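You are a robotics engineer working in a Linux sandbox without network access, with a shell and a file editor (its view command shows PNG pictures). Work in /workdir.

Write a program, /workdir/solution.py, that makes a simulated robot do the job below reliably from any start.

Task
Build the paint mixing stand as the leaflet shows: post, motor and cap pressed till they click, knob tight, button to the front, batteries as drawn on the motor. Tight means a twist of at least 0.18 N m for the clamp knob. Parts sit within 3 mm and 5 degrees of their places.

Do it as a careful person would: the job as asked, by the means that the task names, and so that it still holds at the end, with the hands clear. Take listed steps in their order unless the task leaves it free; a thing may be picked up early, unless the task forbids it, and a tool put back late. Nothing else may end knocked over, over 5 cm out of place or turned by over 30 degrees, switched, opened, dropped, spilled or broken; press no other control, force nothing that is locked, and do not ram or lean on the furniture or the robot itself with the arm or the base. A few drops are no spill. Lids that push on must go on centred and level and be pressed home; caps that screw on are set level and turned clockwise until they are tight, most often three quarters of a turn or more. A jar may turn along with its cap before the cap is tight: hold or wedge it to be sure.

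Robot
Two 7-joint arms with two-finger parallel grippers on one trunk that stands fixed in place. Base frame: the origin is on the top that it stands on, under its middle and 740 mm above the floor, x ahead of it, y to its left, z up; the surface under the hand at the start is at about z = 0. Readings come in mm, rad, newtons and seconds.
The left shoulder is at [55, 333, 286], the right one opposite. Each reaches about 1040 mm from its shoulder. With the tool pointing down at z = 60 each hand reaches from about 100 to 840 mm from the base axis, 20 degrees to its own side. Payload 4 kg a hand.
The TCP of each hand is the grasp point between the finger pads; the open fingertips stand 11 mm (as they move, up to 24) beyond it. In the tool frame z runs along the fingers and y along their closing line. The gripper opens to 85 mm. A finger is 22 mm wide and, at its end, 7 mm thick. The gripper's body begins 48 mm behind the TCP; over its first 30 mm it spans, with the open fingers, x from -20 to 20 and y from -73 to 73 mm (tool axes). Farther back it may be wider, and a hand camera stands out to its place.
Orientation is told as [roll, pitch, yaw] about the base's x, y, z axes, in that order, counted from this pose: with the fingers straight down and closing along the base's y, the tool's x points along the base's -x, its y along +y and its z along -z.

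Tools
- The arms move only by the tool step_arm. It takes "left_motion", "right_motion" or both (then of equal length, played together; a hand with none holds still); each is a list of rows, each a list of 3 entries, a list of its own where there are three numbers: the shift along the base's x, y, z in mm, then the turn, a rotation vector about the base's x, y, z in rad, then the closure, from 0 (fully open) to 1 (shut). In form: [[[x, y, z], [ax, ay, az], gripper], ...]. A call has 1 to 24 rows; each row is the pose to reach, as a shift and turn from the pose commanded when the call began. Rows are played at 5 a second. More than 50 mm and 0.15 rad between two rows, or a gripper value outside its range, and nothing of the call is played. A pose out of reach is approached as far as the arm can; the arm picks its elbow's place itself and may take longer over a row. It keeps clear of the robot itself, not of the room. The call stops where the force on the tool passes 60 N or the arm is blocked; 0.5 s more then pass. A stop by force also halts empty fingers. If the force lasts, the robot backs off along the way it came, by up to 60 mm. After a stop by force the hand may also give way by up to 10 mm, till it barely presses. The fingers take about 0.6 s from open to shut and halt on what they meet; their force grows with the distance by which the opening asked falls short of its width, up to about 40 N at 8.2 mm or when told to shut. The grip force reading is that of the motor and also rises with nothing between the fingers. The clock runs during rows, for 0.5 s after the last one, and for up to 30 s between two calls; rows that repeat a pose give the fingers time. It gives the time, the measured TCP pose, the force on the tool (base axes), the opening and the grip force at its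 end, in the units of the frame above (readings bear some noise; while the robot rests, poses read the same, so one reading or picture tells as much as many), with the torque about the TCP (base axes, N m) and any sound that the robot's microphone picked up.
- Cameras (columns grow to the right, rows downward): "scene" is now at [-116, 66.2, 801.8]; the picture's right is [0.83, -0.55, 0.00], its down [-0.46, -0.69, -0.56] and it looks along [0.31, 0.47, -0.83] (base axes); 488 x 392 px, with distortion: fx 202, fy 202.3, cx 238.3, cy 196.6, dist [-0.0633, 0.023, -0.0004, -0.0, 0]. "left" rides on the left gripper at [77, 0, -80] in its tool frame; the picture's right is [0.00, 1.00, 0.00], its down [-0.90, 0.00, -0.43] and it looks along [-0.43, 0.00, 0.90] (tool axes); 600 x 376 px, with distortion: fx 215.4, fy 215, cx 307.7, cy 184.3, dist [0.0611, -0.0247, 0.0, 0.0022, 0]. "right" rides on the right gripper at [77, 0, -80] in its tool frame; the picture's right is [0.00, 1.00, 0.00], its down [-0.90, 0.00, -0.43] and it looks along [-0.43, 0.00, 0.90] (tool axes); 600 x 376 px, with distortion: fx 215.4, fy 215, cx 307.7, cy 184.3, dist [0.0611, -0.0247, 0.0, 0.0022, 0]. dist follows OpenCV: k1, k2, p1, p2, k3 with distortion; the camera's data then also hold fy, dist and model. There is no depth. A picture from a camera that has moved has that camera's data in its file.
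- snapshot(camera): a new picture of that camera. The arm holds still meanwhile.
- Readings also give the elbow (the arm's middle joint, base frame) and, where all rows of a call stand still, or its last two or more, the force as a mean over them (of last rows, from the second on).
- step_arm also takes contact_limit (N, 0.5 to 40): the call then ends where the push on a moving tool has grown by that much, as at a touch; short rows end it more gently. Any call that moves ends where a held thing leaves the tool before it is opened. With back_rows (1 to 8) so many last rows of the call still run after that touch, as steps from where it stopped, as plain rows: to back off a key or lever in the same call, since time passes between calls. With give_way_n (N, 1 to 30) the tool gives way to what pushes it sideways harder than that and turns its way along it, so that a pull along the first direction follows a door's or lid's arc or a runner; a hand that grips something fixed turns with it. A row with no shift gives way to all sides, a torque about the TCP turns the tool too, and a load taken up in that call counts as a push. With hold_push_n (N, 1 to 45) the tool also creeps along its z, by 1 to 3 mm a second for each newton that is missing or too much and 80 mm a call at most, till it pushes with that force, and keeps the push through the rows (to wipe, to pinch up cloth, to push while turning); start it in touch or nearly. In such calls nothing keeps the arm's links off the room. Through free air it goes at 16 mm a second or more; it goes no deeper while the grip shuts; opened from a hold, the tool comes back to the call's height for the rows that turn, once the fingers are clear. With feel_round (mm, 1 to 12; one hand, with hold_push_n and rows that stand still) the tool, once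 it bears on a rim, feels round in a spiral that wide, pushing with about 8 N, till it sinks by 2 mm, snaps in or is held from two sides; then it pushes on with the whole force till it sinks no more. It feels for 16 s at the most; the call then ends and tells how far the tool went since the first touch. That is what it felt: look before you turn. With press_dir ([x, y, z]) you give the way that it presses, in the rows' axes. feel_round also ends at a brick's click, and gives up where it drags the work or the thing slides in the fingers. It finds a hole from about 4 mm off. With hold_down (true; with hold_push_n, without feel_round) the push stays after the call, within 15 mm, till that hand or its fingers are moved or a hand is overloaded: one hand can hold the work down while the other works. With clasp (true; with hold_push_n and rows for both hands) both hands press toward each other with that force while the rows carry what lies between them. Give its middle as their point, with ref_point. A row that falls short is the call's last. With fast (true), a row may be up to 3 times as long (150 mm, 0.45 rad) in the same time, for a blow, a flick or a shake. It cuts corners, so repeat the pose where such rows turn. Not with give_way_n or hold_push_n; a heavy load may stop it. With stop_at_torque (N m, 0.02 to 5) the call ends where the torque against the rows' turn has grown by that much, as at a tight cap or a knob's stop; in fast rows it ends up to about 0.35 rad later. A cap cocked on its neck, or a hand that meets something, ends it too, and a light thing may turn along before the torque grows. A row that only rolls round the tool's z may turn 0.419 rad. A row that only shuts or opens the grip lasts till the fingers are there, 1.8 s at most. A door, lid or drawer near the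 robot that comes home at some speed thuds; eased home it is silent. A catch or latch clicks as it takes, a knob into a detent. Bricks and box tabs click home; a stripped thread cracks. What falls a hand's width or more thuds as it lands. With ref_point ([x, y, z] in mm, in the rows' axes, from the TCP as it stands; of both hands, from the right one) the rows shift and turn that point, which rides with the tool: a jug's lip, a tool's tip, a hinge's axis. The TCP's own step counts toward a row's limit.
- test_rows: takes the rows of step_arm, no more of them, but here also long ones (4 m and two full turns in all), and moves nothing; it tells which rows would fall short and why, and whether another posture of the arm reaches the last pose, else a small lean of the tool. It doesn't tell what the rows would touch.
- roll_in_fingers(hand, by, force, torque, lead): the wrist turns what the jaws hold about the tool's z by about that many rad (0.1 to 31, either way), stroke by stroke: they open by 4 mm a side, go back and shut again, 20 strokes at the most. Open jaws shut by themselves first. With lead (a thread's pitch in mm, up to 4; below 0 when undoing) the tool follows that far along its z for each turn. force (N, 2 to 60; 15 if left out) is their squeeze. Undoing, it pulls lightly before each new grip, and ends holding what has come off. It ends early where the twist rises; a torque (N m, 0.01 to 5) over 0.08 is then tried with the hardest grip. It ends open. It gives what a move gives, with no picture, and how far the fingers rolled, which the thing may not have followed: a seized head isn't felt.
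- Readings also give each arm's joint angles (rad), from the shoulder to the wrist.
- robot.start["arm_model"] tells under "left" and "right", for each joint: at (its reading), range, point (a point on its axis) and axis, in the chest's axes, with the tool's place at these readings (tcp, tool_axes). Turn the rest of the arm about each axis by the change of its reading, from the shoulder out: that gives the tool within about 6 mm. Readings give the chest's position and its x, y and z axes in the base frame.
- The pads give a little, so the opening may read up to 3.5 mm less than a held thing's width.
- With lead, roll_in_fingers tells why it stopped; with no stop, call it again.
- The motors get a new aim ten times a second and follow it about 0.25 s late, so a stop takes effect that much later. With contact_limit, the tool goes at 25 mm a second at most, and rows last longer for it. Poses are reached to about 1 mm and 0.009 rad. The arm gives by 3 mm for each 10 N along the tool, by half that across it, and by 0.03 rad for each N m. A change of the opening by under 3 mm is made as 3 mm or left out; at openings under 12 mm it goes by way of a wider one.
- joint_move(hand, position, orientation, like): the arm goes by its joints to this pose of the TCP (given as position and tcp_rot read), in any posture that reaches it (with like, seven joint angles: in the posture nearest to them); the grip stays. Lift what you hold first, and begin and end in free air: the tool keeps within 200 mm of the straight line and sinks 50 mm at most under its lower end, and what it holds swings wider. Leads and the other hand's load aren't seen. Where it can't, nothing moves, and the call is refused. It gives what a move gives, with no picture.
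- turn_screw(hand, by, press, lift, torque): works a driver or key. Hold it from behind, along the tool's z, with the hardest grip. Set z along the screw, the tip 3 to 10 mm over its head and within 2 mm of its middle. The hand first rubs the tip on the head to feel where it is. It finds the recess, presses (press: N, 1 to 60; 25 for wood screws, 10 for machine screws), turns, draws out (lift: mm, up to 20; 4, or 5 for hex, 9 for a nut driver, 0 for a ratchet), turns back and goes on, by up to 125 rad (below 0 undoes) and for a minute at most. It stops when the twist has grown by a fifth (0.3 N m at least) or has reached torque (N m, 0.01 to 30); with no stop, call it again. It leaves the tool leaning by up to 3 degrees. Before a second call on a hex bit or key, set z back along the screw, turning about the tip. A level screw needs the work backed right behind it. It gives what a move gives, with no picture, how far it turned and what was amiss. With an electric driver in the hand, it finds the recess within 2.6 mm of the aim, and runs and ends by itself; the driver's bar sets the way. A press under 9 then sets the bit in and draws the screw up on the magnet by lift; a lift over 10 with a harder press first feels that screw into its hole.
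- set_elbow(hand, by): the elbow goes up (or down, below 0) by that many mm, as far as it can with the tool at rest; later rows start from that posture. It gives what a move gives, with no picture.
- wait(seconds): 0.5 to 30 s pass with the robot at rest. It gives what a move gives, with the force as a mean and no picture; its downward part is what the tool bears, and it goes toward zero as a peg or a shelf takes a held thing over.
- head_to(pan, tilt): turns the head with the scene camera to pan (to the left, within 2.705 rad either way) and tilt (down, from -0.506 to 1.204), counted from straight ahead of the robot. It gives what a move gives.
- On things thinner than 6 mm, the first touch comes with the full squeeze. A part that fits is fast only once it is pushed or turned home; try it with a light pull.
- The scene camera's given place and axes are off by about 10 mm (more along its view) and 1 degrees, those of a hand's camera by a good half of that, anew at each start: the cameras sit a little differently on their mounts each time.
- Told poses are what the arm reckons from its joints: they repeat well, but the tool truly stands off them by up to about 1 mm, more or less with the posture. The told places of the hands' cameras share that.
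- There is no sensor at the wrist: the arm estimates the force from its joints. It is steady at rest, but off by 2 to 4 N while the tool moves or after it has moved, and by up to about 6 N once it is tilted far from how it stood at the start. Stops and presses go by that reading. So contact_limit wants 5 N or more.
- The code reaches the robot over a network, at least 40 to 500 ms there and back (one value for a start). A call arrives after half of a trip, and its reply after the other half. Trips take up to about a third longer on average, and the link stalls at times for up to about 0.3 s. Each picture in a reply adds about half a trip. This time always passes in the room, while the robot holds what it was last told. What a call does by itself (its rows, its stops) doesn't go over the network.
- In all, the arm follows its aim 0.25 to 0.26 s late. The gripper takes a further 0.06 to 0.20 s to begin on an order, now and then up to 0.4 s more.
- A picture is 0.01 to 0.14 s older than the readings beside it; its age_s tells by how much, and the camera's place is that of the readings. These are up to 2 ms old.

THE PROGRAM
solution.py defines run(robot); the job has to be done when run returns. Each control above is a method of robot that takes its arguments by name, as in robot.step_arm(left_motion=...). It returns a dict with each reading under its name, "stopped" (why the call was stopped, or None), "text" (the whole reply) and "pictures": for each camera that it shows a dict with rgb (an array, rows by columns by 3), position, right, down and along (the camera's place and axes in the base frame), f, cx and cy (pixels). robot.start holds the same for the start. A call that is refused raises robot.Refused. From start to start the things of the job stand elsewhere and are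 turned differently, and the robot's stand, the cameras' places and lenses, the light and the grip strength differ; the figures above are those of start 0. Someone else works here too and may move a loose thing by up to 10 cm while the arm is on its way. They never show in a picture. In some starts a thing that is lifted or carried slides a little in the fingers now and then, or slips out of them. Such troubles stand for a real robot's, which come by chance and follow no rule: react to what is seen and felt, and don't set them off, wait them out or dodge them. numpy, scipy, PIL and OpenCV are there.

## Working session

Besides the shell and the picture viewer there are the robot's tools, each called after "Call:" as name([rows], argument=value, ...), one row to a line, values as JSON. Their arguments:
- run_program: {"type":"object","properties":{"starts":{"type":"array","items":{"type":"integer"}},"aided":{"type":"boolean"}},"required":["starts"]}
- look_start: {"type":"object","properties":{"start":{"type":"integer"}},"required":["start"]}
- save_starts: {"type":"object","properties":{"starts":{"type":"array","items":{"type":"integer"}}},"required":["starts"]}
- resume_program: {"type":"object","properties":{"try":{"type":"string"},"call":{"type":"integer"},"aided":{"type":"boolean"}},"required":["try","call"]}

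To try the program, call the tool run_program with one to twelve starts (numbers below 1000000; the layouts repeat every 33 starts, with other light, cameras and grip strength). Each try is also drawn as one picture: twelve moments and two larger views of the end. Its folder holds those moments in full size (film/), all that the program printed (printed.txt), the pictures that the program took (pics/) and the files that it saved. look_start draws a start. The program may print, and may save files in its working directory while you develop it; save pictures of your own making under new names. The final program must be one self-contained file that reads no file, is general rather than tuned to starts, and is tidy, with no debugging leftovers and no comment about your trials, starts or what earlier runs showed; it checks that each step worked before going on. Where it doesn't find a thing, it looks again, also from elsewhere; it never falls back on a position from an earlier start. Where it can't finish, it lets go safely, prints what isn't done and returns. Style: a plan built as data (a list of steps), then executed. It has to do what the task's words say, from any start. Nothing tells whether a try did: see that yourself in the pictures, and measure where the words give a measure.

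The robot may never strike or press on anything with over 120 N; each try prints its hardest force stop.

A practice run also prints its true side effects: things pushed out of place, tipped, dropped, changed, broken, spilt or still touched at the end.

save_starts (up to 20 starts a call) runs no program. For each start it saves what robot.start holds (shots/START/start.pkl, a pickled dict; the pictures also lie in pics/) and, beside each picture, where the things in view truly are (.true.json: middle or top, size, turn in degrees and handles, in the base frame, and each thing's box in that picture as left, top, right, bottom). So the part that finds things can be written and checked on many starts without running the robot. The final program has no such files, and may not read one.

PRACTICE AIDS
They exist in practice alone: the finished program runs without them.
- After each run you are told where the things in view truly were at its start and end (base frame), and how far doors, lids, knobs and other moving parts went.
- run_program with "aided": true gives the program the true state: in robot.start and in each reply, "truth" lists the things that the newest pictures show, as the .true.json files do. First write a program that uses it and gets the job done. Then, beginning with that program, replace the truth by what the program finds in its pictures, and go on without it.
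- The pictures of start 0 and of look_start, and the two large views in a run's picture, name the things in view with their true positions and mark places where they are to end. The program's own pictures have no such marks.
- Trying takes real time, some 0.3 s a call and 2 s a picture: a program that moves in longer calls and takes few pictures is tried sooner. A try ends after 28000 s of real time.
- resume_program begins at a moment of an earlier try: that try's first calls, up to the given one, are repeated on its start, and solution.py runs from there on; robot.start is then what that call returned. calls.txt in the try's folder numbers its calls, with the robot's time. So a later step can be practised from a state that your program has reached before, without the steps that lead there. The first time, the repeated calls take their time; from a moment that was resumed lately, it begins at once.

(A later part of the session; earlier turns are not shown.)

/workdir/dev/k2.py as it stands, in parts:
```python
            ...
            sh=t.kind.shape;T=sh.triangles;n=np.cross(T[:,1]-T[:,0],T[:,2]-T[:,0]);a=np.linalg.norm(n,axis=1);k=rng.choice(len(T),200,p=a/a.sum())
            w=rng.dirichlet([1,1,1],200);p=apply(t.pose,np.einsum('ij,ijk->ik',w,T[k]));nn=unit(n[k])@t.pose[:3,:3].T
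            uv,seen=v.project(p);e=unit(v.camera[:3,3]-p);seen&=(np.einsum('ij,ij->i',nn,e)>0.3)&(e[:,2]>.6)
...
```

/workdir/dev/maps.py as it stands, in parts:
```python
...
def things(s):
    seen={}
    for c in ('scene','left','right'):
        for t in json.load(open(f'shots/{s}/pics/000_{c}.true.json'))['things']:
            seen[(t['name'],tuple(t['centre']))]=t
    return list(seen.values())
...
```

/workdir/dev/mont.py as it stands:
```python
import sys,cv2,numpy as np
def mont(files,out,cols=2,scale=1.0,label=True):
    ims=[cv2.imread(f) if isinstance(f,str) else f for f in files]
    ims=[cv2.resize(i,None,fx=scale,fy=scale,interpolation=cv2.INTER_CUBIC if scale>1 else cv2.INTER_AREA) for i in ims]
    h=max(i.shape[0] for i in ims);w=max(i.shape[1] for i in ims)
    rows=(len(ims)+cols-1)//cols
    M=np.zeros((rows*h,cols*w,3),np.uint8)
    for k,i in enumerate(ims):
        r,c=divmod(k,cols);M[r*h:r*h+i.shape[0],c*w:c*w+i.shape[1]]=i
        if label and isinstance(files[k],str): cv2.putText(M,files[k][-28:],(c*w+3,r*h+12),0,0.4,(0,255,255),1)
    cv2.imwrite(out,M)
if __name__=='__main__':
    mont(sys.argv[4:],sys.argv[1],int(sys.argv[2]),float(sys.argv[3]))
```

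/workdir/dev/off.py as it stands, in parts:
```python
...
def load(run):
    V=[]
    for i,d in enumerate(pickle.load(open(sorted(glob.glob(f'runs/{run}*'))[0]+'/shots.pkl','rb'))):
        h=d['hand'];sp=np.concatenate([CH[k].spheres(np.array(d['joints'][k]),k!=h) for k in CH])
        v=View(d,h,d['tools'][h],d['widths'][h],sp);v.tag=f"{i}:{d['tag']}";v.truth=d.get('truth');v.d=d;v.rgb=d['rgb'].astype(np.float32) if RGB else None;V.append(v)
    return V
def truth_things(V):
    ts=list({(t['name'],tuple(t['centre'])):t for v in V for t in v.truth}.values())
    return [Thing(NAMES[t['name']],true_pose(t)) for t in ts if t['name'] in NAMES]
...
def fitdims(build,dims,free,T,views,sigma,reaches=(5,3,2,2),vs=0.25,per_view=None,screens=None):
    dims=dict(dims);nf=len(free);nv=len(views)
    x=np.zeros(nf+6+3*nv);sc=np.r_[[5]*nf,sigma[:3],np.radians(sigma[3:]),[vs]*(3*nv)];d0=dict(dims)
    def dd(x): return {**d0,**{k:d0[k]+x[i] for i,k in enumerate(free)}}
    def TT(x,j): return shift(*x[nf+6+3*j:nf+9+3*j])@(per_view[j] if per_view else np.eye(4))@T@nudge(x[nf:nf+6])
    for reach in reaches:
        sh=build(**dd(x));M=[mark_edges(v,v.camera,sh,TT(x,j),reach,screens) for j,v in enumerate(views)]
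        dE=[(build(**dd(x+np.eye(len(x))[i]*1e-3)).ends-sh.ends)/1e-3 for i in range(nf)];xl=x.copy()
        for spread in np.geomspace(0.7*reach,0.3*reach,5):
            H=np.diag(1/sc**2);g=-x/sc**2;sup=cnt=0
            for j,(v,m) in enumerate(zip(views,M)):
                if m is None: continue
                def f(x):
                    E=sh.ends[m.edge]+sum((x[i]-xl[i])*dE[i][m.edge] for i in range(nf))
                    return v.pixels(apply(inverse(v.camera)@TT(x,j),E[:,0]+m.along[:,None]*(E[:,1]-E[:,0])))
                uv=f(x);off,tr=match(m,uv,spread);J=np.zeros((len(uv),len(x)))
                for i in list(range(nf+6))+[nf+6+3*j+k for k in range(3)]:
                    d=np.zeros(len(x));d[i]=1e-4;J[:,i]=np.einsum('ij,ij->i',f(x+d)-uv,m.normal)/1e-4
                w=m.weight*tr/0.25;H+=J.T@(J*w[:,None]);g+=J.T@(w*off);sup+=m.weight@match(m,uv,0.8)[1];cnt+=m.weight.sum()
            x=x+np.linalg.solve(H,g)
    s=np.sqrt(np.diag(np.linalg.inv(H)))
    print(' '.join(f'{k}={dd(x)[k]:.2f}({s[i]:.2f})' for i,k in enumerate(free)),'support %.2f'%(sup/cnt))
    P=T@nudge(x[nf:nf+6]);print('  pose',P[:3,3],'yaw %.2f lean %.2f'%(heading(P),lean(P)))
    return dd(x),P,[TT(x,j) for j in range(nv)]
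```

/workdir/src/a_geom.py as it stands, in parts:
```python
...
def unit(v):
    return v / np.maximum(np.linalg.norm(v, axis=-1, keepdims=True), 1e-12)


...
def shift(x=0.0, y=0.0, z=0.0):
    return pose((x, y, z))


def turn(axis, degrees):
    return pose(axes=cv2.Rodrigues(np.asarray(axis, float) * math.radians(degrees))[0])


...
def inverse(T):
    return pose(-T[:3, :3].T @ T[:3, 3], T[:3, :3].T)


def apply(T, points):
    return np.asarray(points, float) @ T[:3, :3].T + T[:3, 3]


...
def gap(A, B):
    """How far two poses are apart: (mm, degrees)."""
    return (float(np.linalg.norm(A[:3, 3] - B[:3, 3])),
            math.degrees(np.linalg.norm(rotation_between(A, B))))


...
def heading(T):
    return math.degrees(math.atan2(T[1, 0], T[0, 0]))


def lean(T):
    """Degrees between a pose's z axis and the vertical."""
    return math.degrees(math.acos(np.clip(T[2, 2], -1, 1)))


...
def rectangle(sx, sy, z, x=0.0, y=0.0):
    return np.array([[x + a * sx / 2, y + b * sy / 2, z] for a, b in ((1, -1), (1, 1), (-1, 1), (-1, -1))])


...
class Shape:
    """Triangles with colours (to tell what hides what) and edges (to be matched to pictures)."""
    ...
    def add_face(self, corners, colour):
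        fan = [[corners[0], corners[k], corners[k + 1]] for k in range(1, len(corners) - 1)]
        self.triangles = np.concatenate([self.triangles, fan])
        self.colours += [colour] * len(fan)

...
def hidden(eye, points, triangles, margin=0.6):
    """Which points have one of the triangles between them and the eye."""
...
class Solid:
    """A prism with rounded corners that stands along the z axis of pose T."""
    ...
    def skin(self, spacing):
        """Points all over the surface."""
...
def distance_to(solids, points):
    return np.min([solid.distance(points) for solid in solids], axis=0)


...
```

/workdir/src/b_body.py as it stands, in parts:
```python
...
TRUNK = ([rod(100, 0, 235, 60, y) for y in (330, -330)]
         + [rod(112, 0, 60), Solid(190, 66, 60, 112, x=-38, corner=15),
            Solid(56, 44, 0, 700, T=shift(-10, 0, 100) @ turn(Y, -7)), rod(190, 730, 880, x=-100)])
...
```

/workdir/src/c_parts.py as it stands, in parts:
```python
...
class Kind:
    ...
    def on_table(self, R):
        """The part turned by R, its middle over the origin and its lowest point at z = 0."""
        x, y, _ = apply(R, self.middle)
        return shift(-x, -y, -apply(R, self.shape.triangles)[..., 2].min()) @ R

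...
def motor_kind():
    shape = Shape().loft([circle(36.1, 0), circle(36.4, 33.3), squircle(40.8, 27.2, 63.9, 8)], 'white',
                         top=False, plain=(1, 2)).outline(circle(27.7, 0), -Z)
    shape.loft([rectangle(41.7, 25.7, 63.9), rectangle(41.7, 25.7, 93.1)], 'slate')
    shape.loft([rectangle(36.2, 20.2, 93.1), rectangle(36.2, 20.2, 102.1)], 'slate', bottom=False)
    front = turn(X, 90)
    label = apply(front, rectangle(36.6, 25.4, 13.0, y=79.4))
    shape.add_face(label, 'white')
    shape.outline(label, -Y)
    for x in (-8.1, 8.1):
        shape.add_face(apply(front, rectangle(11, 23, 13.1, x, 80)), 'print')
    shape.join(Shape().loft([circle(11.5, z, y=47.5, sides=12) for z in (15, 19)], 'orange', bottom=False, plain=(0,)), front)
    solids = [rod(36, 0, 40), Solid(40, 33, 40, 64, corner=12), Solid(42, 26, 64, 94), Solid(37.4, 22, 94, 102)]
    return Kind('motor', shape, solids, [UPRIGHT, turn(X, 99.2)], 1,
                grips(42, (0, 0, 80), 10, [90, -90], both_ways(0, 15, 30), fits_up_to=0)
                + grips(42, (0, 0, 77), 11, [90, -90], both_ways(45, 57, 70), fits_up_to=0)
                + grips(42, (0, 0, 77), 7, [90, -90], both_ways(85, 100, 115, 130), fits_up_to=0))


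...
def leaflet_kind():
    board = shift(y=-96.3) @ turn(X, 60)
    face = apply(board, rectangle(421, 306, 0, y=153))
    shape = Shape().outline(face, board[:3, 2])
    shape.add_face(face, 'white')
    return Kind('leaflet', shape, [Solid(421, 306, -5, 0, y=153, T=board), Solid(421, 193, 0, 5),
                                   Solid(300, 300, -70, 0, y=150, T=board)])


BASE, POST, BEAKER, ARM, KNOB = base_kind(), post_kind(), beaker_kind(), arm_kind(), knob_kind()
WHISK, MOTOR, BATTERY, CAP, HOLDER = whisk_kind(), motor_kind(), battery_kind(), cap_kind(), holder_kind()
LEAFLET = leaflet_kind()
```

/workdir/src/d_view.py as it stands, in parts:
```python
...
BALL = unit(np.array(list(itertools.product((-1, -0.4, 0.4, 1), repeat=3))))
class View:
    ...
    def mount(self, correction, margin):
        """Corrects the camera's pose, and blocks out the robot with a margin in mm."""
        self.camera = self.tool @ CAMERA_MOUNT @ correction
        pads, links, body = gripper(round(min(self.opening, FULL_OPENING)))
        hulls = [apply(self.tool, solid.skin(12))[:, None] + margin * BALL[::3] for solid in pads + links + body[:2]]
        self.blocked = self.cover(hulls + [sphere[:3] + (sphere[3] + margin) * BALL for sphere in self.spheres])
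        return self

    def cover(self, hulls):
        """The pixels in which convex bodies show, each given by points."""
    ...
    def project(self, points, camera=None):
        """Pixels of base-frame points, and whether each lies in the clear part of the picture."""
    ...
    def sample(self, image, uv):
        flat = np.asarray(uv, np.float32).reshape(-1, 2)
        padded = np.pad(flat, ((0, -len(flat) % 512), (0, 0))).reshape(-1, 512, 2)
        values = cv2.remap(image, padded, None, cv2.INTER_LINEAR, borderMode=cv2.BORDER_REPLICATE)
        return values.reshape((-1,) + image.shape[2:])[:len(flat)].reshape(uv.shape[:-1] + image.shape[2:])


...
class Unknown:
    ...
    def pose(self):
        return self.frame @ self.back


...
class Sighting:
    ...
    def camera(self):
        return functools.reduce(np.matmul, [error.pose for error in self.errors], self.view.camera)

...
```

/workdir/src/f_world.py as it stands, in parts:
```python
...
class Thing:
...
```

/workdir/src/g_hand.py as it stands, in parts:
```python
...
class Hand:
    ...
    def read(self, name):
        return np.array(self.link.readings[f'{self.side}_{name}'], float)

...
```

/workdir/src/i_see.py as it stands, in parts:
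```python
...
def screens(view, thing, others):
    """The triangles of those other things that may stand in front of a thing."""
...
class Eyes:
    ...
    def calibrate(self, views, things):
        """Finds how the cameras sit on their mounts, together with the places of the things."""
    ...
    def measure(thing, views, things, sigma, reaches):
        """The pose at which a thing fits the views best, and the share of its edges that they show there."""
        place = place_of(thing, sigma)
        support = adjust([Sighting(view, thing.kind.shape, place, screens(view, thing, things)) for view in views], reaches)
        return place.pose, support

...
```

```bash
cd /workdir && git init -q 2>/dev/null; printf 'runs\nshots\npics\nstart0\n*.pkl\n*.png\n' > .gitignore; git add -A >/dev/null 2>&1; git -c user.name=a -c user.email=a@b commit -qm wip; cat > src/j_find.py <<'E'
# ----------------------------------------------------------------------------
# Finding things anywhere on the table
# ----------------------------------------------------------------------------

# Logarithms of brightness, red / green and blue / green, less those of the table: means and spreads.
PAINTS = {
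    'table': ((-0.05, 0.0, 0.005), (0.25, 0.025, 0.025)),
    'slate': ((-0.5, -0.05, 0.19), (0.45, 0.055, 0.05)),
    'black': ((-1.0, 0.07, 0.11), (0.3, 0.06, 0.045)),
    'white': ((0.1, 0.135, 0.1), (0.35, 0.04, 0.04)),
    'green': ((-0.25, -0.42, -0.25), (0.25, 0.17, 0.09)),
    'wood': ((-0.25, 0.33, -0.2), (0.3, 0.08, 0.07)),
    'red': ((-0.6, 0.6, 0.03), (0.3, 0.28, 0.06)),
    'teal': ((-0.7, -0.25, 0.02), (0.22, 0.18, 0.04)),
}
TABLE = 0
STRIDE, LAYER = 4.0, 8.0


def tones(view):
    red, green, blue = np.log(view.smooth + 6).transpose(2, 0, 1)
    return np.dstack([(red + green + blue) / 3, red - green, blue - green])


def table_tone(views):
    """The tone that prevails in front of the robot."""
    x, y = np.meshgrid(np.arange(120, 430, 8), np.arange(-200, 380, 8))
    points = np.dstack([x, y, 0 * x]).reshape(-1, 3)
    samples = []
    for view in views:
        uv, seen = view.project(points)
        samples.append(view.sample(tones(view), uv)[seen])
    return np.median(np.concatenate(samples), axis=0)


def sort_paints(view, table):
    """For each pixel, how likely each of the PAINTS is, from 0 to 255; all 0 where the robot shows."""
    tone = tones(view)
    blocked = view.blocked | view.cover([solid.skin(25)[:, None] + 6 * BALL[::9] for solid in TRUNK[:-1]])
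    bare = (np.abs(tone - table) < (0.7, 0.04, 0.04)).all(2) & ~blocked
    tone -= np.median(tone[bare], axis=0) if bare.sum() > 2000 else table
    likely = np.dstack([(1 + (((tone - np.float32(mean)) / np.float32(spread)) ** 2).sum(2) / 6) ** -4.5 / np.prod(spread)
                        for mean, spread in PAINTS.values()]).astype(np.float32)
    view.paints = np.rint(255 * likely / (likely.sum(2, keepdims=True) + 1.5)).astype(np.uint8)
    view.clear = ~blocked


def paints_at(view, points):
    """The paints that a view shows at points, and how much say it has there."""
    uv, seen = view.project(points)
    u, v = np.rint(uv[seen]).astype(int).T
    sight = view.camera[:3, 3] - points[seen]
    paints, say = np.zeros((len(points), len(PAINTS)), np.float32), np.zeros(len(points), np.float32)
    paints[seen] = view.paints[v, u] / np.float32(255)
    say[seen] = view.clear[v, u] * np.clip(unit(sight)[:, 2] - 0.45, 0, 0.35) / 0.35
    return paints, say


@functools.lru_cache(maxsize=None)
def spots(kind):
    """Points spread over a kind's faces, with their normals and colours."""
    a, b, c = kind.shape.triangles.transpose(1, 0, 2)
    normals = np.cross(b - a, c - a)
    area = np.cumsum(np.linalg.norm(normals, axis=1))
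    face = np.searchsorted(area, (np.arange(500) + 0.5) / 500 * area[-1])
    shares = np.random.default_rng(0).dirichlet(np.ones(3), len(face))
    points = np.einsum('ij,ijk->ik', shares, kind.shape.triangles[face])
    return points, unit(normals[face]), np.array(kind.shape.colours)[face]


def painted(kind, T):
    """The spots of a kind at pose T with the indexes of their paints. Steel mirrors: it is white only face up."""
    points, normals, colours = spots(kind)
    normals = normals @ T[:3, :3].T
    colours = np.where((colours == 'steel') & (normals[:, 2] > 0.7), 'white', colours)
    index = np.array([list(PAINTS).index(colour) if colour in PAINTS else -1 for colour in colours])
    return apply(T, points[index >= 0]), normals[index >= 0], index[index >= 0]


@functools.lru_cache(maxsize=None)
def template(kind, rest):
    """Points with paints and weights: on a resting thing for its paints, round it against them."""
    T = kind.rests[rest]
    triangles = apply(T, kind.shape.triangles)
    points, normals, paints = painted(kind, T)
    eyes = [2000 * apply(turn(Z, yaw) @ turn(Y, 32), Z) for yaw in range(0, 360, 45)] + [2000 * Z]
    shown = np.mean([np.maximum(normals @ unit(eye), 0) * ~hidden(eye, points, triangles) for eye in eyes], axis=0)
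    own = [paint for paint in set(paints) if shown[paints == paint].sum() > 0.1 * shown.sum()]
    around = points + np.random.default_rng(0).normal(0, 9, (8,) + points.shape) * [1, 1, 0]
    around = around[:, np.isin(paints, own) & (shown > 0.1)].reshape(-1, 3)
    around = around[distance_to(kind.solids, apply(inverse(T), around)) > 5][:600]
    covered = np.mean([hidden(eye, around - 500 * unit(eye - around), triangles) for eye in eyes], axis=0)
    around = around[covered <= np.quantile(covered, 0.5)][:90]
    rows = []
    for paint in own:
        mine = np.flatnonzero(paints == paint)
        picked = mine[np.searchsorted(np.cumsum(shown[mine]), (np.arange(50) + 0.5) / 50 * shown[mine].sum())]
        rows += [(*point, paint, 1 / 50 / len(own)) for point in points[picked]]
        rows += [(*point, paint, -0.8 / len(around)) for point in around]
    return np.array(rows)


class Census:
    """The share of each paint that the views show at the points of a grid over the table."""

    def __init__(self, views, low, high):
        self.views, self.low = views, np.asarray(low, float)
        self.grid = np.stack(np.meshgrid(*(np.arange(a, b, STRIDE) for a, b in zip(low, high)), indexing='ij'), -1)
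        self.layers = {}

    def layer(self, k):
        if k not in self.layers:
            points = np.c_[self.grid.reshape(-1, 2), np.full(self.grid[..., 0].size, k * LAYER)]
            votes, voters = 0.0, 0.4
            for view in self.views:
                paints, say = paints_at(view, points)
                votes, voters = votes + paints.T * say, voters + say
            self.layers[k] = (votes / voters).reshape((-1,) + self.grid.shape[:2])
        return self.layers[k]

    def fit(self, rows, yaw):
        """How well a template, turned by yaw, fits at each point of the grid."""
        cells = np.rint(apply(turn(Z, yaw), rows[:, :3]) / [STRIDE, STRIDE, LAYER]).astype(int)
        total = np.zeros(self.grid.shape[:2], np.float32)
        for (i, j, k), paint, weight in zip(cells, rows[:, 3].astype(int), rows[:, 4].astype(np.float32)):
            here, there = ((slice(max(s * i, 0), min(s * i, 0) or None), slice(max(s * j, 0), min(s * j, 0) or None))
                           for s in (-1, 1))
            total[here] += weight * self.layer(k)[paint][there]
        return total

    def guesses(self, kind, taken, count):
        """The likeliest poses of a kind, apart from the things taken."""
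        free = np.ones(self.grid.shape[:2], bool)
        for thing in taken:
            outline = apply(thing.pose, thing.kind.skin)
            outline = outline[outline[:, 2] < 30, :2]
            if len(outline):
                free &= cKDTree(outline).query(self.grid, distance_upper_bound=10)[0] > 6
        found = []
        for rest, T in enumerate(kind.rests):
            rows = template(kind, rest)
            span = 360 / kind.symmetry if abs(T[2, 2]) > 0.99 else 360
            yaws = np.arange(0, span, max(min(math.degrees(8 / np.hypot(*rows[:, :2].T).max()), 15), 3))
            best, turned = np.full(free.shape, -1.0), np.zeros(free.shape)
            for yaw in yaws:
                fit = self.fit(rows, yaw)
                turned[fit > best], best = yaw, np.maximum(best, fit)
            peaks = free & (best == ndimage.maximum_filter(np.where(free, best, -1), 9)) & (best > 0.08)
            found += [(best[i, j], shift(*self.grid[i, j]) @ turn(Z, turned[i, j]), T) for i, j in np.argwhere(peaks)]
        found.sort(key=lambda item: -item[0])
        found = [item for item in found[:count] if item[0] > 0.4 * found[0][0]]
        DEBUG and print('  ', kind.name, [round(float(f[0]), 2) for f in found])
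        return [place @ turn(Z, flip) @ T for _, place, T in found for flip in ((0, 180) if kind.symmetry == 1 else (0,))]


def best_views(views, point, count):
    """The views that see a point from nearest."""
    shown = [view for view in views if paints_at(view, point[None])[1][0] > 0]
    return sorted(shown, key=lambda view: np.linalg.norm(view.camera[:3, 3] - point))[:count]


def likeness(thing, views, things):
    """The share of a thing's faces that show their paints in the views."""
    points, normals, paints = painted(thing.kind, thing.pose)
    own = apply(thing.pose, thing.kind.shape.triangles)
    agreed, asked = 0.0, 1.0
    for view in views:
        eye = view.camera[:3, 3]
        shown, say = paints_at(view, points)
        say *= np.maximum(np.einsum('ij,ij->i', normals, unit(eye - points)), 0)
        say[say > 0] *= ~hidden(eye, points[say > 0], np.concatenate([own, screens(view, thing, things)]))
        agreed, asked = agreed + say @ shown[np.arange(len(paints)), paints], asked + say.sum()
    return agreed / asked


def identify(kind, guesses, views, things, spread=(6, 10)):
    """The thing that fits best of all that the guesses lead to, and how well."""
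    best, best_score = None, 0.0
    for guess in guesses:
        thing = Thing(kind, guess)
        near = best_views(views, thing.middle, 7)
        if len(near) > 1:
            thing.pose, support = Eyes.measure(thing, near, things, on_table(*spread), (7, 4, 2.5, 2))
            like = likeness(thing, near, things)
            DEBUG and print('     ', thing.middle, '%.0f %.0f  %.2f %.2f' % (heading(thing.pose), lean(thing.pose), support, like))
            score = support * like ** 0.5
            if score > best_score:
                best, best_score = thing, score
    return best, best_score
E
cat > dev/k5.py <<'E'
exec(open('dev/off.py').read())
RGB=False;DEBUG=len(sys.argv)>2
for run in eval(sys.argv[1]):
    V=load(run);truth=truth_things(V);V=[v for v in V if 'survey' in v.tag][:14]
    e=Eyes(None,[]);e.mounts={'left':np.eye(4),'right':np.eye(4)}
    t0=time.time()
    for v in V: v.mount(np.eye(4),8)
    tb={s:table_tone([v for v in V if v.side==s]) for s in e.mounts}
    for v in V: sort_paints(v,tb[v.side])
    c=Census(V,(100,-300),(500,640));b,sc=identify(BASE,c.guesses(BASE,[],3),V,[])
    def err(t):
        c=[u for u in truth if u.kind is t.kind]
        if not c: return ''
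        u=min(c,key=lambda u:np.linalg.norm(u.middle-t.middle))
        return '%.1f/%.0f'%(np.linalg.norm(u.middle-t.middle),min(gap(u.pose@s,t.pose)[1] for s in t.kind.spins))
    out=f'{run[4:]} base {sc:.2f} {err(b)} {time.time()-t0:.0f}s'
    s=e.calibrate(V,[b]);out+=f' cal {s:.2f} {err(b)}'
    for v in V: sort_paints(v,tb[v.side])
    c=Census(V,(-40,-420),(640,760));things=[b]
    for kind in (LEAFLET,HOLDER,ARM,MOTOR,BEAKER,POST,CAP,KNOB,BATTERY):
        t,sc=identify(kind,c.guesses(kind,things,5),V,things)
        out+=f' | {kind.name[:4]} {sc:.2f} {t and err(t)}'
        if t: things.append(t)
    print(out,'%.0fs'%(time.time()-t0),flush=True)
E
python dev/k5.py "['016_start4']" 1
```

```text
   base [0.76, 0.6, 0.58]
      [295.13 226.5   24.95] -90 0  0.59 0.84
      [295.47 226.34  24.22] 90 0  0.38 0.83
      [259.09 192.5   23.73] 178 0  0.29 0.74
      [260.13 191.29  22.95] -3 0  0.35 0.74
      [259.81 263.87  23.23] -180 0  0.28 0.66
      [259.83 265.83  23.51] -2 0  0.25 0.64
   leaflet [0.38, 0.37, 0.36, 0.35, 0.33]
      [571.43 158.89 114.7 ] -86 0  0.24 0.74
      [568.03 155.64 115.05] 93 0  0.19 0.68
      [548.87 103.89 114.76] -96 0  0.23 0.52
      [546.96 103.09 114.88] 84 0  0.20 0.56
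      [605.15 261.87 114.65] 88 0  0.28 0.76
      [600.07 257.39 114.59] -93 0  0.29 0.78
      [604.66 308.47 115.09] 88 0  0.27 0.70
      [602.46 306.57 114.67] -94 0  0.24 0.74
      [608.03 168.79 114.95] 87 0  0.33 0.81
      [609.49 173.06 114.89] -93 0  0.41 0.86
   holder [0.57, 0.33, 0.28]
      [334.33   7.    74.26] -103 0  0.71 0.88
      [334.45   7.04  74.17] 77 0  0.50 0.57
      [277.62 -28.21  74.69] -13 0  0.33 0.41
      [286.3  -27.64  73.82] 173 0  0.19 0.27
      [334.45 -84.83  74.74] 103 0  0.41 0.51
      [333.5  -85.75  74.23] -79 0  0.22 0.29
   arm [0.81, 0.35, 0.34]
      [188.04 209.22  11.28] -88 0  0.76 0.91
      [188.04 209.09  11.2 ] 92 0  0.62 0.90
      [232.08 281.58  10.48] 25 0  0.28 0.50
      [232.55 281.4   10.16] -158 0  0.22 0.42
      [239.89 157.26  10.3 ] -3 0  0.39 0.57
      [233.75 159.47  10.34] 179 0  0.42 0.43
   motor [0.4, 0.33, 0.32, 0.31, 0.3]
      [204.79 397.89  51.84] -128 0  0.75 0.77
      [204.85 397.89  51.84] 53 0  0.71 0.68
      [275.29 -63.42  18.82] -69 99  0.34 0.31
      [283.19 -60.21  19.44] 109 99  0.29 0.01
      [192.54 122.45  18.94] -176 99  0.27 0.27
      [191.39 134.89  19.2 ] 0 99  0.22 0.02
      [364.43 305.84  19.46] -44 99  0.22 0.46
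      [365.45 304.23  19.27] 136 99  0.22 0.02
      [188.55 292.89  19.38] -5 99  0.21 0.31
      [191.56 286.92  19.13] 174 99  0.25 0.05
   beaker [0.3, 0.2, 0.2, 0.17, 0.15]
      [ 92.77 137.99  39.25] -1 0  0.68 0.85
      [ 200.62 -243.84   38.92] -4 0  0.20 0.10
      [ 200.65 -397.9    39.03] -7 0  0.26 0.04
      [406.08 390.87  38.96] 14 0  0.23 0.12
      [403.62 323.32  39.03] 11 0  0.24 0.12
   post [0.88, 0.61, 0.61, 0.58, 0.57]
      [396.14 366.51  13.92] 176 87  0.77 0.96
      [623.12 696.04  13.84] 177 87  0.18 0.58
      [622.68 588.29  13.81] 176 87  0.22 0.55
      [622.49 654.97  13.83] 177 87  0.20 0.53
      [575.47 401.7   13.74] -94 87  0.34 0.91
   cap [0.69, 0.42]
      [247.14 -74.52  11.73] 103 0  0.75 0.84
      [492.52 108.49  11.71] 89 0  0.47 0.48
   knob [0.59, 0.4, 0.39, 0.39, 0.34]
      [203.26 321.18  10.14] -0 0  0.82 0.75
      [ 191.05 -401.81    9.49] -1 0  0.34 0.46
      [ 303.8  -388.62    9.52] 12 0  0.21 0.84
      [ 257.22 -351.34    9.48] 12 0  0.19 0.82
      [ 319.87 -280.8     9.44] 1 0  0.27 0.68
   battery [0.38, 0.35, 0.35, 0.33, 0.32]
      [146.23 366.31  25.58] 7 0  0.81 0.86
      [ 176.3  -120.62    7.04] 14 90  0.21 0.23
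      [ 175.44 -144.71    6.81] 95 90  0.29 0.25
      [ 175.79 -202.3     6.88] 101 90  0.27 0.24
      [ 205.91 -196.14    6.85] -113 90  0.34 0.25
start4 base 0.54 1.8/0 2s cal 0.82 1.1/0 | leaf 0.38  | hold 0.67 1.1/0 | arm 0.72 1.0/0 | moto 0.66 1.2/1 | beak 0.63 1.3/1 | post 0.76 1.5/90 | cap 0.69 1.6/0 | knob 0.71 0.7/4 | batt 0.75 0.7/7 13sbash: git: command not found
```

```bash
cd /workdir && rm -f .gitignore; cp -r src /tmp/src_bak0; python - <<'E'
s=open('src/c_parts.py').read()
s=s.replace("""    face = apply(board, rectangle(421, 306, 0, y=153))
    shape = Shape().outline(face, board[:3, 2])
    shape.add_face(face, 'white')
""","""    shape = Shape().outline(apply(board, rectangle(421.5, 305.6, 0, y=152.8)), board[:3, 2])
    shape.add_face(apply(board, rectangle(421.5, 20, 0, y=10)), 'white')
    shape.add_face(apply(board, rectangle(421.5, 285.6, 0, y=162.8)), 'print')
""")
s=s.replace("""    label = apply(front, rectangle(36.6, 25.4, 13.0, y=79.4))
    shape.add_face(label, 'white')
    shape.outline(label, -Y)
    for x in (-8.1, 8.1):
        shape.add_face(apply(front, rectangle(11, 23, 13.1, x, 80)), 'print')
""","""    shape.add_face(apply(front, rectangle(36.6, 25.4, 13.5, y=79.4)), 'print')
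""")
s=s.replace("""[Solid(421, 306, -5, 0, y=153, T=board), Solid(421, 193, 0, 5),
                                   Solid(300, 300, -70, 0, y=150, T=board)])""","""[Solid(421, 306, -5, 0, y=153, T=board), Solid(421, 193, 0, 5),
                                   Solid(300, 150, -70, 0, y=125, T=board)])""")
open('src/c_parts.py','w').write(s)
s=open('src/j_find.py').read()
s=s.replace("""    'red':""","""    'orange': ((-0.4, 0.65, -0.5), (0.3, 0.2, 0.2)),
    'red':""")
s=s.replace("on_table(*spread), (7, 4, 2.5, 2))","on_table(*spread), (kind.radius / 12, 7, 4, 2.5, 2)[kind.radius < 100:])")
open('src/j_find.py','w').write(s)
s=open('dev/k5.py').read()
s=s.replace("truth=truth_things(V);","truth=truth_things(V);truth+=[Thing(LEAFLET,shift(*t['centre'][:2])@turn(Z,t['yaw'])) for v in V for t in v.truth if 'leaflet' in t['name']];")
open('dev/k5.py','w').write(s)
E
python dev/k5.py "['016_start%d'%i for i in range(6)]+['014_start22','014_start26']" 1 > /tmp/a.txt & python dev/k5.py "['016_start%d'%i for i in range(6,12)]+['014_start13']" 1 > /tmp/b.txt; wait; grep -h ^start /tmp/a.txt /tmp/b.txt
```

```text
start0 base 0.47 5.7/0 2s cal 0.81 0.6/0 | leaf 0.67 3.5/0 | hold 0.72 0.7/0 | arm 0.78 0.7/0 | moto 0.77 0.8/0 | beak 0.67 1.1/4 | post 0.70 1.2/1 | cap 0.69 0.6/0 | knob 0.70 0.5/7 | batt 0.72 0.7/7 12s
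start1 base 0.55 2.2/0 2s cal 0.82 1.7/0 | leaf 0.31 7.2/1 | hold 0.72 1.9/0 | arm 0.68 2.3/0 | moto 0.61 1.6/0 | beak 0.64 1.1/1 | post 0.61 1.9/2 | cap 0.66 1.0/0 | knob 0.63 1.7/5 | batt 0.64 1.1/6 12s
start2 base 0.50 3.1/0 2s cal 0.83 2.7/0 | leaf 0.70 1.2/0 | hold 0.71 1.7/0 | arm 0.76 2.3/0 | moto 0.75 2.3/0 | beak 0.68 1.3/2 | post 0.66 2.0/1 | cap 0.66 1.8/0 | knob 0.68 1.8/3 | batt 0.63 1.0/7 11s
start3 base 0.39 3.0/0 2s cal 0.79 0.7/0 | leaf 0.75 2.0/1 | hold 0.74 0.3/0 | arm 0.69 1.6/0 | moto 0.73 1.3/0 | beak 0.64 0.5/7 | post 0.66 0.8/1 | cap 0.70 1.0/0 | knob 0.72 0.6/0 | batt 0.72 0.7/3 11s
start4 base 0.54 1.8/0 2s cal 0.82 1.1/0 | leaf 0.77 3.6/0 | hold 0.67 1.1/0 | arm 0.72 1.1/0 | moto 0.66 1.2/0 | beak 0.62 1.3/1 | post 0.76 1.5/90 | cap 0.69 1.6/0 | knob 0.70 0.7/4 | batt 0.75 0.7/7 11s
start5 base 0.47 2.6/0 2s cal 0.75 2.0/0 | leaf 0.69 4.9/0 | hold 0.68 1.3/0 | arm 0.74 0.6/0 | moto 0.62 1.7/1 | beak 0.66 1.7/5 | post 0.71 1.4/0 | cap 0.67 1.1/0 | knob 0.68 0.7/7 | batt 0.68 0.8/6 11s
start22 base 0.53 2.2/1 2s cal 0.79 0.6/0 | leaf 0.65 4.1/0 | hold 0.71 1.2/0 | arm 0.76 0.7/0 | moto 0.63 1.2/0 | beak 0.70 0.2/4 | post 0.61 1.5/2 | cap 0.75 0.5/0 | knob 0.68 1.2/3 | batt 0.66 0.6/3 10s
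start26 base 0.46 3.6/1 2s cal 0.85 1.7/0 | leaf 0.38 33.5/180 | hold 0.70 1.2/0 | arm 0.75 3.0/1 | moto 0.66 1.6/0 | beak 0.70 1.1/4 | post 0.66 2.4/90 | cap 0.71 1.4/1 | knob 0.68 1.2/4 | batt 0.67 0.9/6 10s
start6 base 0.43 5.1/0 2s cal 0.76 1.6/0 | leaf 0.23 10.2/3 | hold 0.71 1.1/1 | arm 0.70 0.8/0 | moto 0.70 0.7/0 | beak 0.66 0.9/3 | post 0.70 1.3/90 | cap 0.68 1.5/1 | knob 0.73 0.5/5 | batt 0.68 1.2/0 12s
start7 base 0.44 3.7/1 2s cal 0.84 1.0/0 | leaf 0.86 2.4/0 | hold 0.77 1.1/0 | arm 0.81 1.9/0 | moto 0.70 2.0/0 | beak 0.70 0.7/4 | post 0.75 2.3/90 | cap 0.73 0.6/1 | knob 0.73 0.9/3 | batt 0.74 0.7/0 12s
start8 base 0.36 7.0/0 2s cal 0.81 1.1/0 | leaf 0.26 43.0/178 | hold 0.72 0.5/0 | arm 0.61 1.8/0 | moto 0.74 1.2/0 | beak 0.71 0.6/1 | post 0.64 1.1/0 | cap 0.68 0.6/0 | knob 0.68 0.5/2 | batt 0.68 0.4/4 11s
start9 base 0.31 2.2/1 2s cal 0.79 1.8/0 | leaf 0.81 2.0/0 | hold 0.71 1.1/0 | arm 0.73 2.1/0 | moto 0.64 1.8/0 | beak 0.67 1.8/4 | post 0.62 2.5/90 | cap 0.69 1.3/0 | knob 0.64 1.5/4 | batt 0.65 0.8/6 11s
start10 base 0.43 2.2/1 2s cal 0.76 1.1/0 | leaf 0.34 32.1/179 | hold 0.59 1.3/0 | arm 0.64 0.7/0 | moto 0.56 1.2/1 | beak 0.72 1.6/4 | post 0.56 1.2/3 | cap 0.65 1.4/0 | knob 0.54 0.3/4 | batt 0.20 177.2/90 10s
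start11 base 0.32 8.4/1 2s cal 0.75 1.4/0 | leaf 0.67 3.0/0 | hold 0.72 0.6/0 | arm 0.74 0.6/0 | moto 0.63 1.5/0 | beak 0.69 1.0/1 | post 0.66 0.9/0 | cap 0.71 0.5/0 | knob 0.68 0.6/6 | batt 0.63 0.8/7 11s
start13 base 0.52 3.9/0 2s cal 0.77 0.6/0 | leaf 0.19 100.7/175 | hold 0.72 1.5/0 | arm 0.67 1.2/0 | moto 0.60 1.0/0 | beak 0.60 1.0/3 | post 0.56 1.1/1 | cap 0.68 0.6/1 | knob 0.65 0.9/3 | batt 0.68 0.9/5 10s
```

```bash
cd /workdir && python - <<'E'
s=open('src/j_find.py').read()
old=s[s.index("            found += [(best[i, j]"):s.index("        return [place @ turn(Z, flip)")]
new='''            peaks = sorted(map(tuple, np.argwhere(peaks)), key=lambda cell: -best[cell])[:count]
            found += [(best[cell], shift(*self.grid[cell]) @ turn(Z, turned[cell]), T) for cell in peaks]
        found = [item for item in found if item[0] > 0.4 * max(fit for fit, _, _ in found)]
        DEBUG and print('  ', kind.name, [round(float(f[0]), 2) for f in found])
'''
s=s.replace(old,new)
s=s.replace("def identify(kind, guesses, views, things, spread=(6, 10)):","def identify(kind, guesses, views, things):")
s=s.replace("on_table(*spread), (kind.radius / 12, 7, 4, 2.5, 2)[kind.radius < 100:])","on_table(max(kind.radius / 8, 6), 10), reaches)")
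s=s.replace("""    best, best_score = None, 0.0
    for guess""","""    best, best_score = None, 0.0
    reaches = [reach for reach in (24, 16, 11, 7, 4, 2.5, 2) if reach <= max(kind.radius / 9, 7)]
    for guess""")
open('src/j_find.py','w').write(s)
E
sed -i 's/c.guesses(kind,things,5)/c.guesses(kind,things,4)/' dev/k5.py
python dev/k5.py "['016_start1','016_start8','014_start26']" 1 > /tmp/a.txt & python dev/k5.py "['016_start6','016_start10','014_start13']" 1 > /tmp/b.txt; wait; cat /tmp/a.txt /tmp/b.txt | grep -A8 -E "^   leaflet" | cut -c1-100; grep -h ^start /tmp/a.txt /tmp/b.txt | cut -c1-70,180-; grep -A13 "^   battery" /tmp/b.txt | sed -n 15,28p
```

```text
   leaflet [0.72, 0.7, 0.7, 0.7]
      [533.4  105.74 131.2 ] 86 0  0.31 0.76
      [550.89 112.29 131.56] -93 0  0.68 0.78
      [535.14 368.58 131.63] 92 0  0.30 0.74
      [546.21 352.42 131.68] -89 0  0.24 0.40
      [535.65 338.32 130.38] 90 0  0.26 0.81
      [544.84 353.19 131.75] -90 1  0.27 0.33
      [529.42 532.17 131.54] 92 0  0.27 0.34
      [544.55 538.36 131.24] -90 0  0.32 0.53
--
   leaflet [0.78, 0.7, 0.7, 0.7]
      [536.96 291.09 131.54] 89 0  0.29 0.83
      [557.82 288.22 130.86] -91 0  0.42 0.33
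      [539.3  367.9  131.01] 89 0  0.25 0.73
      [556.81 364.75 132.31] -90 0  0.27 0.17
      [546.94 547.85 131.31] 91 0  0.29 0.74
      [549.99 537.97 131.35] -89 0  0.28 0.30
      [532.56 165.83 131.87] 89 0  0.27 0.81
      [552.87 155.   130.7 ] -93 0  0.28 0.15
--
   leaflet [0.85, 0.78, 0.77, 0.75]
      [531.15 125.34 131.92] 90 0  0.39 0.87
      [555.05 128.17 131.31] -92 0  0.40 0.38
      [533.18 362.86 131.21] 92 0  0.23 0.65
      [547.71 354.66 131.52] -89 0  0.25 0.22
      [531.35  76.28 131.57] 90 0  0.38 0.84
      [545.93  61.55 132.3 ] -92 0  0.27 0.13
      [538.7  240.59 132.38] 90 0  0.29 0.86
      [554.   246.77 131.14] -87 0  0.26 0.38
--
   leaflet [0.85, 0.73, 0.72, 0.71]
      [542.53 100.14 131.46] 88 0  0.22 0.89
      [550.61 104.82 128.36] -88 1  0.66 0.71
      [535.32 351.12 131.43] 90 0  0.21 0.74
      [548.79 351.18 131.1 ] -90 0  0.25 0.55
      [ 534.9  -207.16  131.28] 92 0  0.17 0.81
      [ 551.67 -211.45  131.27] -87 0  0.25 0.20
      [538.77 175.07 131.57] 92 0  0.24 0.87
      [549.39 138.75 131.1 ] -92 0  0.31 0.59
--
   leaflet [0.85, 0.78, 0.78, 0.76]
      [538.89 132.34 131.39] 89 0  0.36 0.93
      [564.51 138.53 128.58] -91 1  0.57 0.66
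      [539.45 113.68 131.66] 90 0  0.33 0.87
      [555.11 123.9  130.65] -93 0  0.32 0.18
      [542.9  386.79 130.76] 93 0  0.25 0.83
      [550.05 372.41 131.74] -89 0  0.25 0.44
      [534.94 509.36 131.5 ] 92 0  0.24 0.47
      [548.04 499.07 131.1 ] -89 0  0.24 0.48
--
   leaflet [0.79, 0.79, 0.78, 0.78]
      [533.32 -41.3  131.4 ] 89 0  0.21 0.91
      [550.95 -16.97 131.24] -92 0  0.28 0.11
      [ 529.27 -207.15  131.37] 93 0  0.22 0.94
      [ 555.24 -202.61  131.41] -88 0  0.28 0.31
      [533.73   7.6  131.68] 89 0  0.21 0.86
      [553.59  12.18 131.53] -90 0  0.27 0.25
      [535.53 -80.81 131.72] 91 0  0.21 0.88
      [ 553.64 -111.87  131.08] -90 0  0.29 0.28
start1 base 0.54 2.2/0 2s cal 0.82 1.7/0 | leaf 0.60 4.1/1 | hold 0.727/5 | batt 0.64 1.1/6 12s
start8 base 0.36 7.0/0 2s cal 0.81 1.1/0 | leaf 0.26 34.1/178 | hold 0 0.4/2 | batt 0.68 0.4/4 11s
start26 base 0.46 3.7/1 2s cal 0.85 1.8/0 | leaf 0.37 35.2/180 | hold 67 1.2/5 | batt 0.67 0.9/5 11s
start6 base 0.43 5.1/0 2s cal 0.76 1.6/0 | leaf 0.55 5.4/1 | hold 0.71.5/5 | batt 0.68 1.2/0 11s
start10 base 0.43 2.1/1 2s cal 0.76 1.1/0 | leaf 0.47 7.2/1 | hold 0.5.3/1 | batt 0.58 0.1/2 10s
start13 base 0.52 3.9/0 2s cal 0.77 0.6/0 | leaf 0.21 220.1/173 | hold65 0.9/3 | batt 0.70 0.8/0 11s
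--
   battery [0.27, 0.2, 0.32, 0.32, 0.32, 0.3]
      [ 280.97 -131.98   25.14] 10 0  0.69 0.70
      [ 280.91 -131.93   22.81] 10 180  0.68 0.45
      [ 172.94 -239.65    6.57] 115 90  0.31 0.23
      [ 177.98 -219.97    6.77] 17 90  0.19 0.22
      [ 205.64 -236.34    6.78] -101 90  0.37 0.26
      [ 205.45 -291.23    6.7 ] -100 90  0.39 0.26
start10 base 0.43 2.1/1 2s cal 0.76 1.1/0 | leaf 0.47 7.2/1 | hold 0.56 1.3/0 | arm 0.64 0.8/0 | moto 0.56 1.2/1 | beak 0.63 1.4/2 | post 0.56 1.1/2 | cap 0.65 1.4/0 | knob 0.56 0.3/1 | batt 0.58 0.1/2 10s
   base [0.76, 0.39, 0.36]
      [291.16 124.61  24.16] -90 0  0.57 0.85
      [291.59 124.43  24.23] 89 0  0.38 0.86
      [257.65 167.56  23.87] 175 0  0.18 0.49
      [268.33 169.61  24.42] -5 0  0.16 0.53
```

```bash
cd /workdir && python - <<'E'
s=open('src/j_find.py').read()
s=s.replace("""        rows += [(*point, paint, -0.8 / len(around)) for point in around]
    return np.array(rows)""","""        rows += [(*point, paint, -0.5 / len(around)) for point in around]
    return np.array(rows + [(*point, TABLE, 0.3 / len(around)) for point in around])""")
s=s.replace("total = np.zeros(self.grid.shape[:2], np.float32)","total = np.full(self.grid.shape[:2], -0.3, np.float32)")
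s=s.replace("(best > 0.08)","(best > 0.03)")
open('src/j_find.py','w').write(s)
E
python dev/k5.py "['016_start%d'%i for i in range(6)]+['014_start22','014_start26']" 1 > /tmp/a.txt & python dev/k5.py "['016_start%d'%i for i in range(6,12)]+['014_start13']" 1 > /tmp/b.txt; wait; grep -h ^start /tmp/a.txt /tmp/b.txt | sed 's/ base.*| leaf/ leaf/';  cat /tmp/a.txt /tmp/b.txt | grep -E "^   (leaflet|battery|beaker)" | cut -c1-70 | paste - - -
```

```text
start0 leaf 0.74 4.5/0 | hold 0.72 0.7/0 | arm 0.78 0.7/0 | moto 0.77 0.8/0 | beak 0.68 1.2/5 | post 0.70 1.2/1 | cap 0.69 0.6/0 | knob 0.70 0.5/7 | batt 0.75 0.6/6 13s
start1 leaf 0.73 2.9/0 | hold 0.72 1.9/0 | arm 0.68 2.3/0 | moto 0.61 1.6/0 | beak 0.65 1.1/2 | post 0.61 1.9/2 | cap 0.66 1.0/0 | knob 0.64 1.9/6 | batt 0.64 1.1/6 12s
start2 leaf 0.70 1.2/0 | hold 0.71 1.8/0 | arm 0.76 2.3/0 | moto 0.75 2.3/0 | beak 0.67 1.3/2 | post 0.66 2.0/1 | cap 0.66 1.8/0 | knob 0.68 1.8/3 | batt 0.63 1.0/6 13s
start3 leaf 0.74 2.0/1 | hold 0.74 0.5/0 | arm 0.69 1.5/0 | moto 0.73 1.1/0 | beak 0.64 0.6/7 | post 0.66 0.8/1 | cap 0.70 1.0/1 | knob 0.73 0.5/0 | batt 0.73 0.5/2 13s
start4 leaf 0.78 3.6/0 | hold 0.66 1.1/0 | arm 0.72 1.0/0 | moto 0.66 1.2/0 | beak 0.62 1.3/0 | post 0.76 1.5/90 | cap 0.69 1.6/0 | knob 0.71 0.7/4 | batt 0.75 0.7/7 14s
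start5 leaf 0.81 5.0/0 | hold 0.68 1.3/0 | arm 0.74 0.6/0 | moto 0.62 1.7/1 | beak 0.66 1.6/5 | post 0.71 1.4/0 | cap 0.67 1.1/0 | knob 0.68 0.7/5 | batt 0.68 0.8/6 13s
start22 leaf 0.65 3.6/0 | hold 0.71 1.3/0 | arm 0.76 0.8/0 | moto 0.63 1.3/0 | beak 0.70 0.3/4 | post 0.61 1.5/2 | cap 0.75 0.4/0 | knob 0.68 1.3/0 | batt 0.66 0.7/1 13s
start26 leaf 0.78 2.0/0 | hold 0.72 1.3/0 | arm 0.75 2.8/1 | moto 0.66 1.5/0 | beak 0.70 1.0/5 | post 0.70 2.4/90 | cap 0.72 1.3/0 | knob 0.70 1.2/4 | batt 0.69 0.8/3 13s
start6 leaf 0.55 5.4/1 | hold 0.71 1.1/1 | arm 0.70 0.8/0 | moto 0.70 0.7/0 | beak 0.66 0.9/3 | post 0.70 1.3/90 | cap 0.68 1.5/1 | knob 0.73 0.5/5 | batt 0.67 1.1/3 12s
start7 leaf 0.87 2.3/0 | hold 0.77 1.0/0 | arm 0.81 1.9/0 | moto 0.70 2.0/0 | beak 0.70 0.7/5 | post 0.75 2.3/90 | cap 0.73 0.6/1 | knob 0.73 0.9/3 | batt 0.74 0.7/1 12s
start8 leaf 0.81 3.7/0 | hold 0.72 0.6/0 | arm 0.62 1.7/0 | moto 0.74 1.2/0 | beak 0.69 0.3/5 | post 0.67 1.0/0 | cap 0.68 0.6/0 | knob 0.68 0.4/2 | batt 0.68 0.4/4 13s
start9 leaf 0.81 2.7/0 | hold 0.71 0.5/0 | arm 0.74 1.7/0 | moto 0.64 1.4/0 | beak 0.68 1.4/6 | post 0.64 2.1/90 | cap 0.70 0.9/0 | knob 0.67 1.2/2 | batt 0.67 0.8/7 13s
start10 leaf 0.66 2.9/0 | hold 0.56 1.3/0 | arm 0.64 0.8/0 | moto 0.56 1.2/1 | beak 0.63 1.4/2 | post 0.56 1.1/2 | cap 0.65 1.4/0 | knob 0.56 0.3/1 | batt 0.58 0.2/6 14s
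start11 leaf 0.73 3.3/0 | hold 0.72 0.6/0 | arm 0.74 0.6/0 | moto 0.63 1.5/0 | beak 0.69 0.9/1 | post 0.65 0.9/0 | cap 0.71 0.5/0 | knob 0.68 0.6/6 | batt 0.63 0.8/7 14s
start13 leaf 0.77 2.8/0 | hold 0.72 1.4/0 | arm 0.67 1.2/0 | moto 0.60 1.0/0 | beak 0.60 0.9/3 | post 0.55 1.1/1 | cap 0.68 0.6/1 | knob 0.65 0.9/3 | batt 0.70 0.8/3 13s
   leaflet [0.71, 0.61, 0.56, 0.55]	   beaker [0.43, 0.17]	   battery [0.4, 0.22, 0.31, 0.31, 0.3, 0.3]
   leaflet [0.59, 0.58, 0.57, 0.53]	   beaker [0.33]	   battery [0.34, 0.23, 0.29, 0.28, 0.27, 0.25]
   leaflet [0.68, 0.55, 0.55, 0.53]	   beaker [0.35]	   battery [0.27, 0.15, 0.3, 0.29, 0.28, 0.24]
   leaflet [0.61, 0.55, 0.54, 0.53]	   beaker [0.29]	   battery [0.38, 0.23, 0.3, 0.28, 0.26, 0.23]
   leaflet [0.67, 0.61, 0.58, 0.56]	   beaker [0.26, 0.15, 0.15, 0.11]	   battery [0.35, 0.2, 0.31, 0.3, 0.28, 0.28]
   leaflet [0.71, 0.68, 0.58, 0.55]	   beaker [0.28, 0.18, 0.15]	   battery [0.33, 0.14, 0.21, 0.32, 0.31, 0.3, 0.29]
   leaflet [0.6, 0.53, 0.53, 0.48]	   beaker [0.14, 0.1]	   battery [0.34, 0.2, 0.29, 0.27, 0.26, 0.17]
   leaflet [0.7, 0.61, 0.59, 0.57]	   beaker [0.33, 0.14]	   battery [0.33, 0.24, 0.3, 0.26, 0.25]
   leaflet [0.58, 0.56, 0.52, 0.51]	   beaker [0.14, 0.13, 0.13, 0.1]	   battery [0.33, 0.23, 0.3, 0.27, 0.23]
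   leaflet [0.71, 0.64, 0.63, 0.58]	   beaker [0.36]	   battery [0.34, 0.17, 0.29, 0.28, 0.26, 0.24]
   leaflet [0.65, 0.6, 0.58, 0.55]	   beaker [0.22, 0.13]	   battery [0.38, 0.17, 0.23, 0.32, 0.31, 0.3, 0.3]
   leaflet [0.72, 0.64, 0.6, 0.52]	   beaker [0.17, 0.11, 0.08, 0.08]	   battery [0.31, 0.24, 0.31, 0.29, 0.26, 0.23]
   leaflet [0.62, 0.58, 0.54, 0.51]	   beaker [0.16, 0.1]	   battery [0.25, 0.17, 0.29, 0.28, 0.26, 0.24]
   leaflet [0.72, 0.62, 0.59, 0.55]	   beaker [0.29, 0.17, 0.14]	   battery [0.36, 0.23, 0.32, 0.31, 0.3, 0.29]
   leaflet [0.65, 0.6, 0.58, 0.57]	   beaker [0.31]	   battery [0.35, 0.19, 0.3, 0.25, 0.25, 0.15]
```

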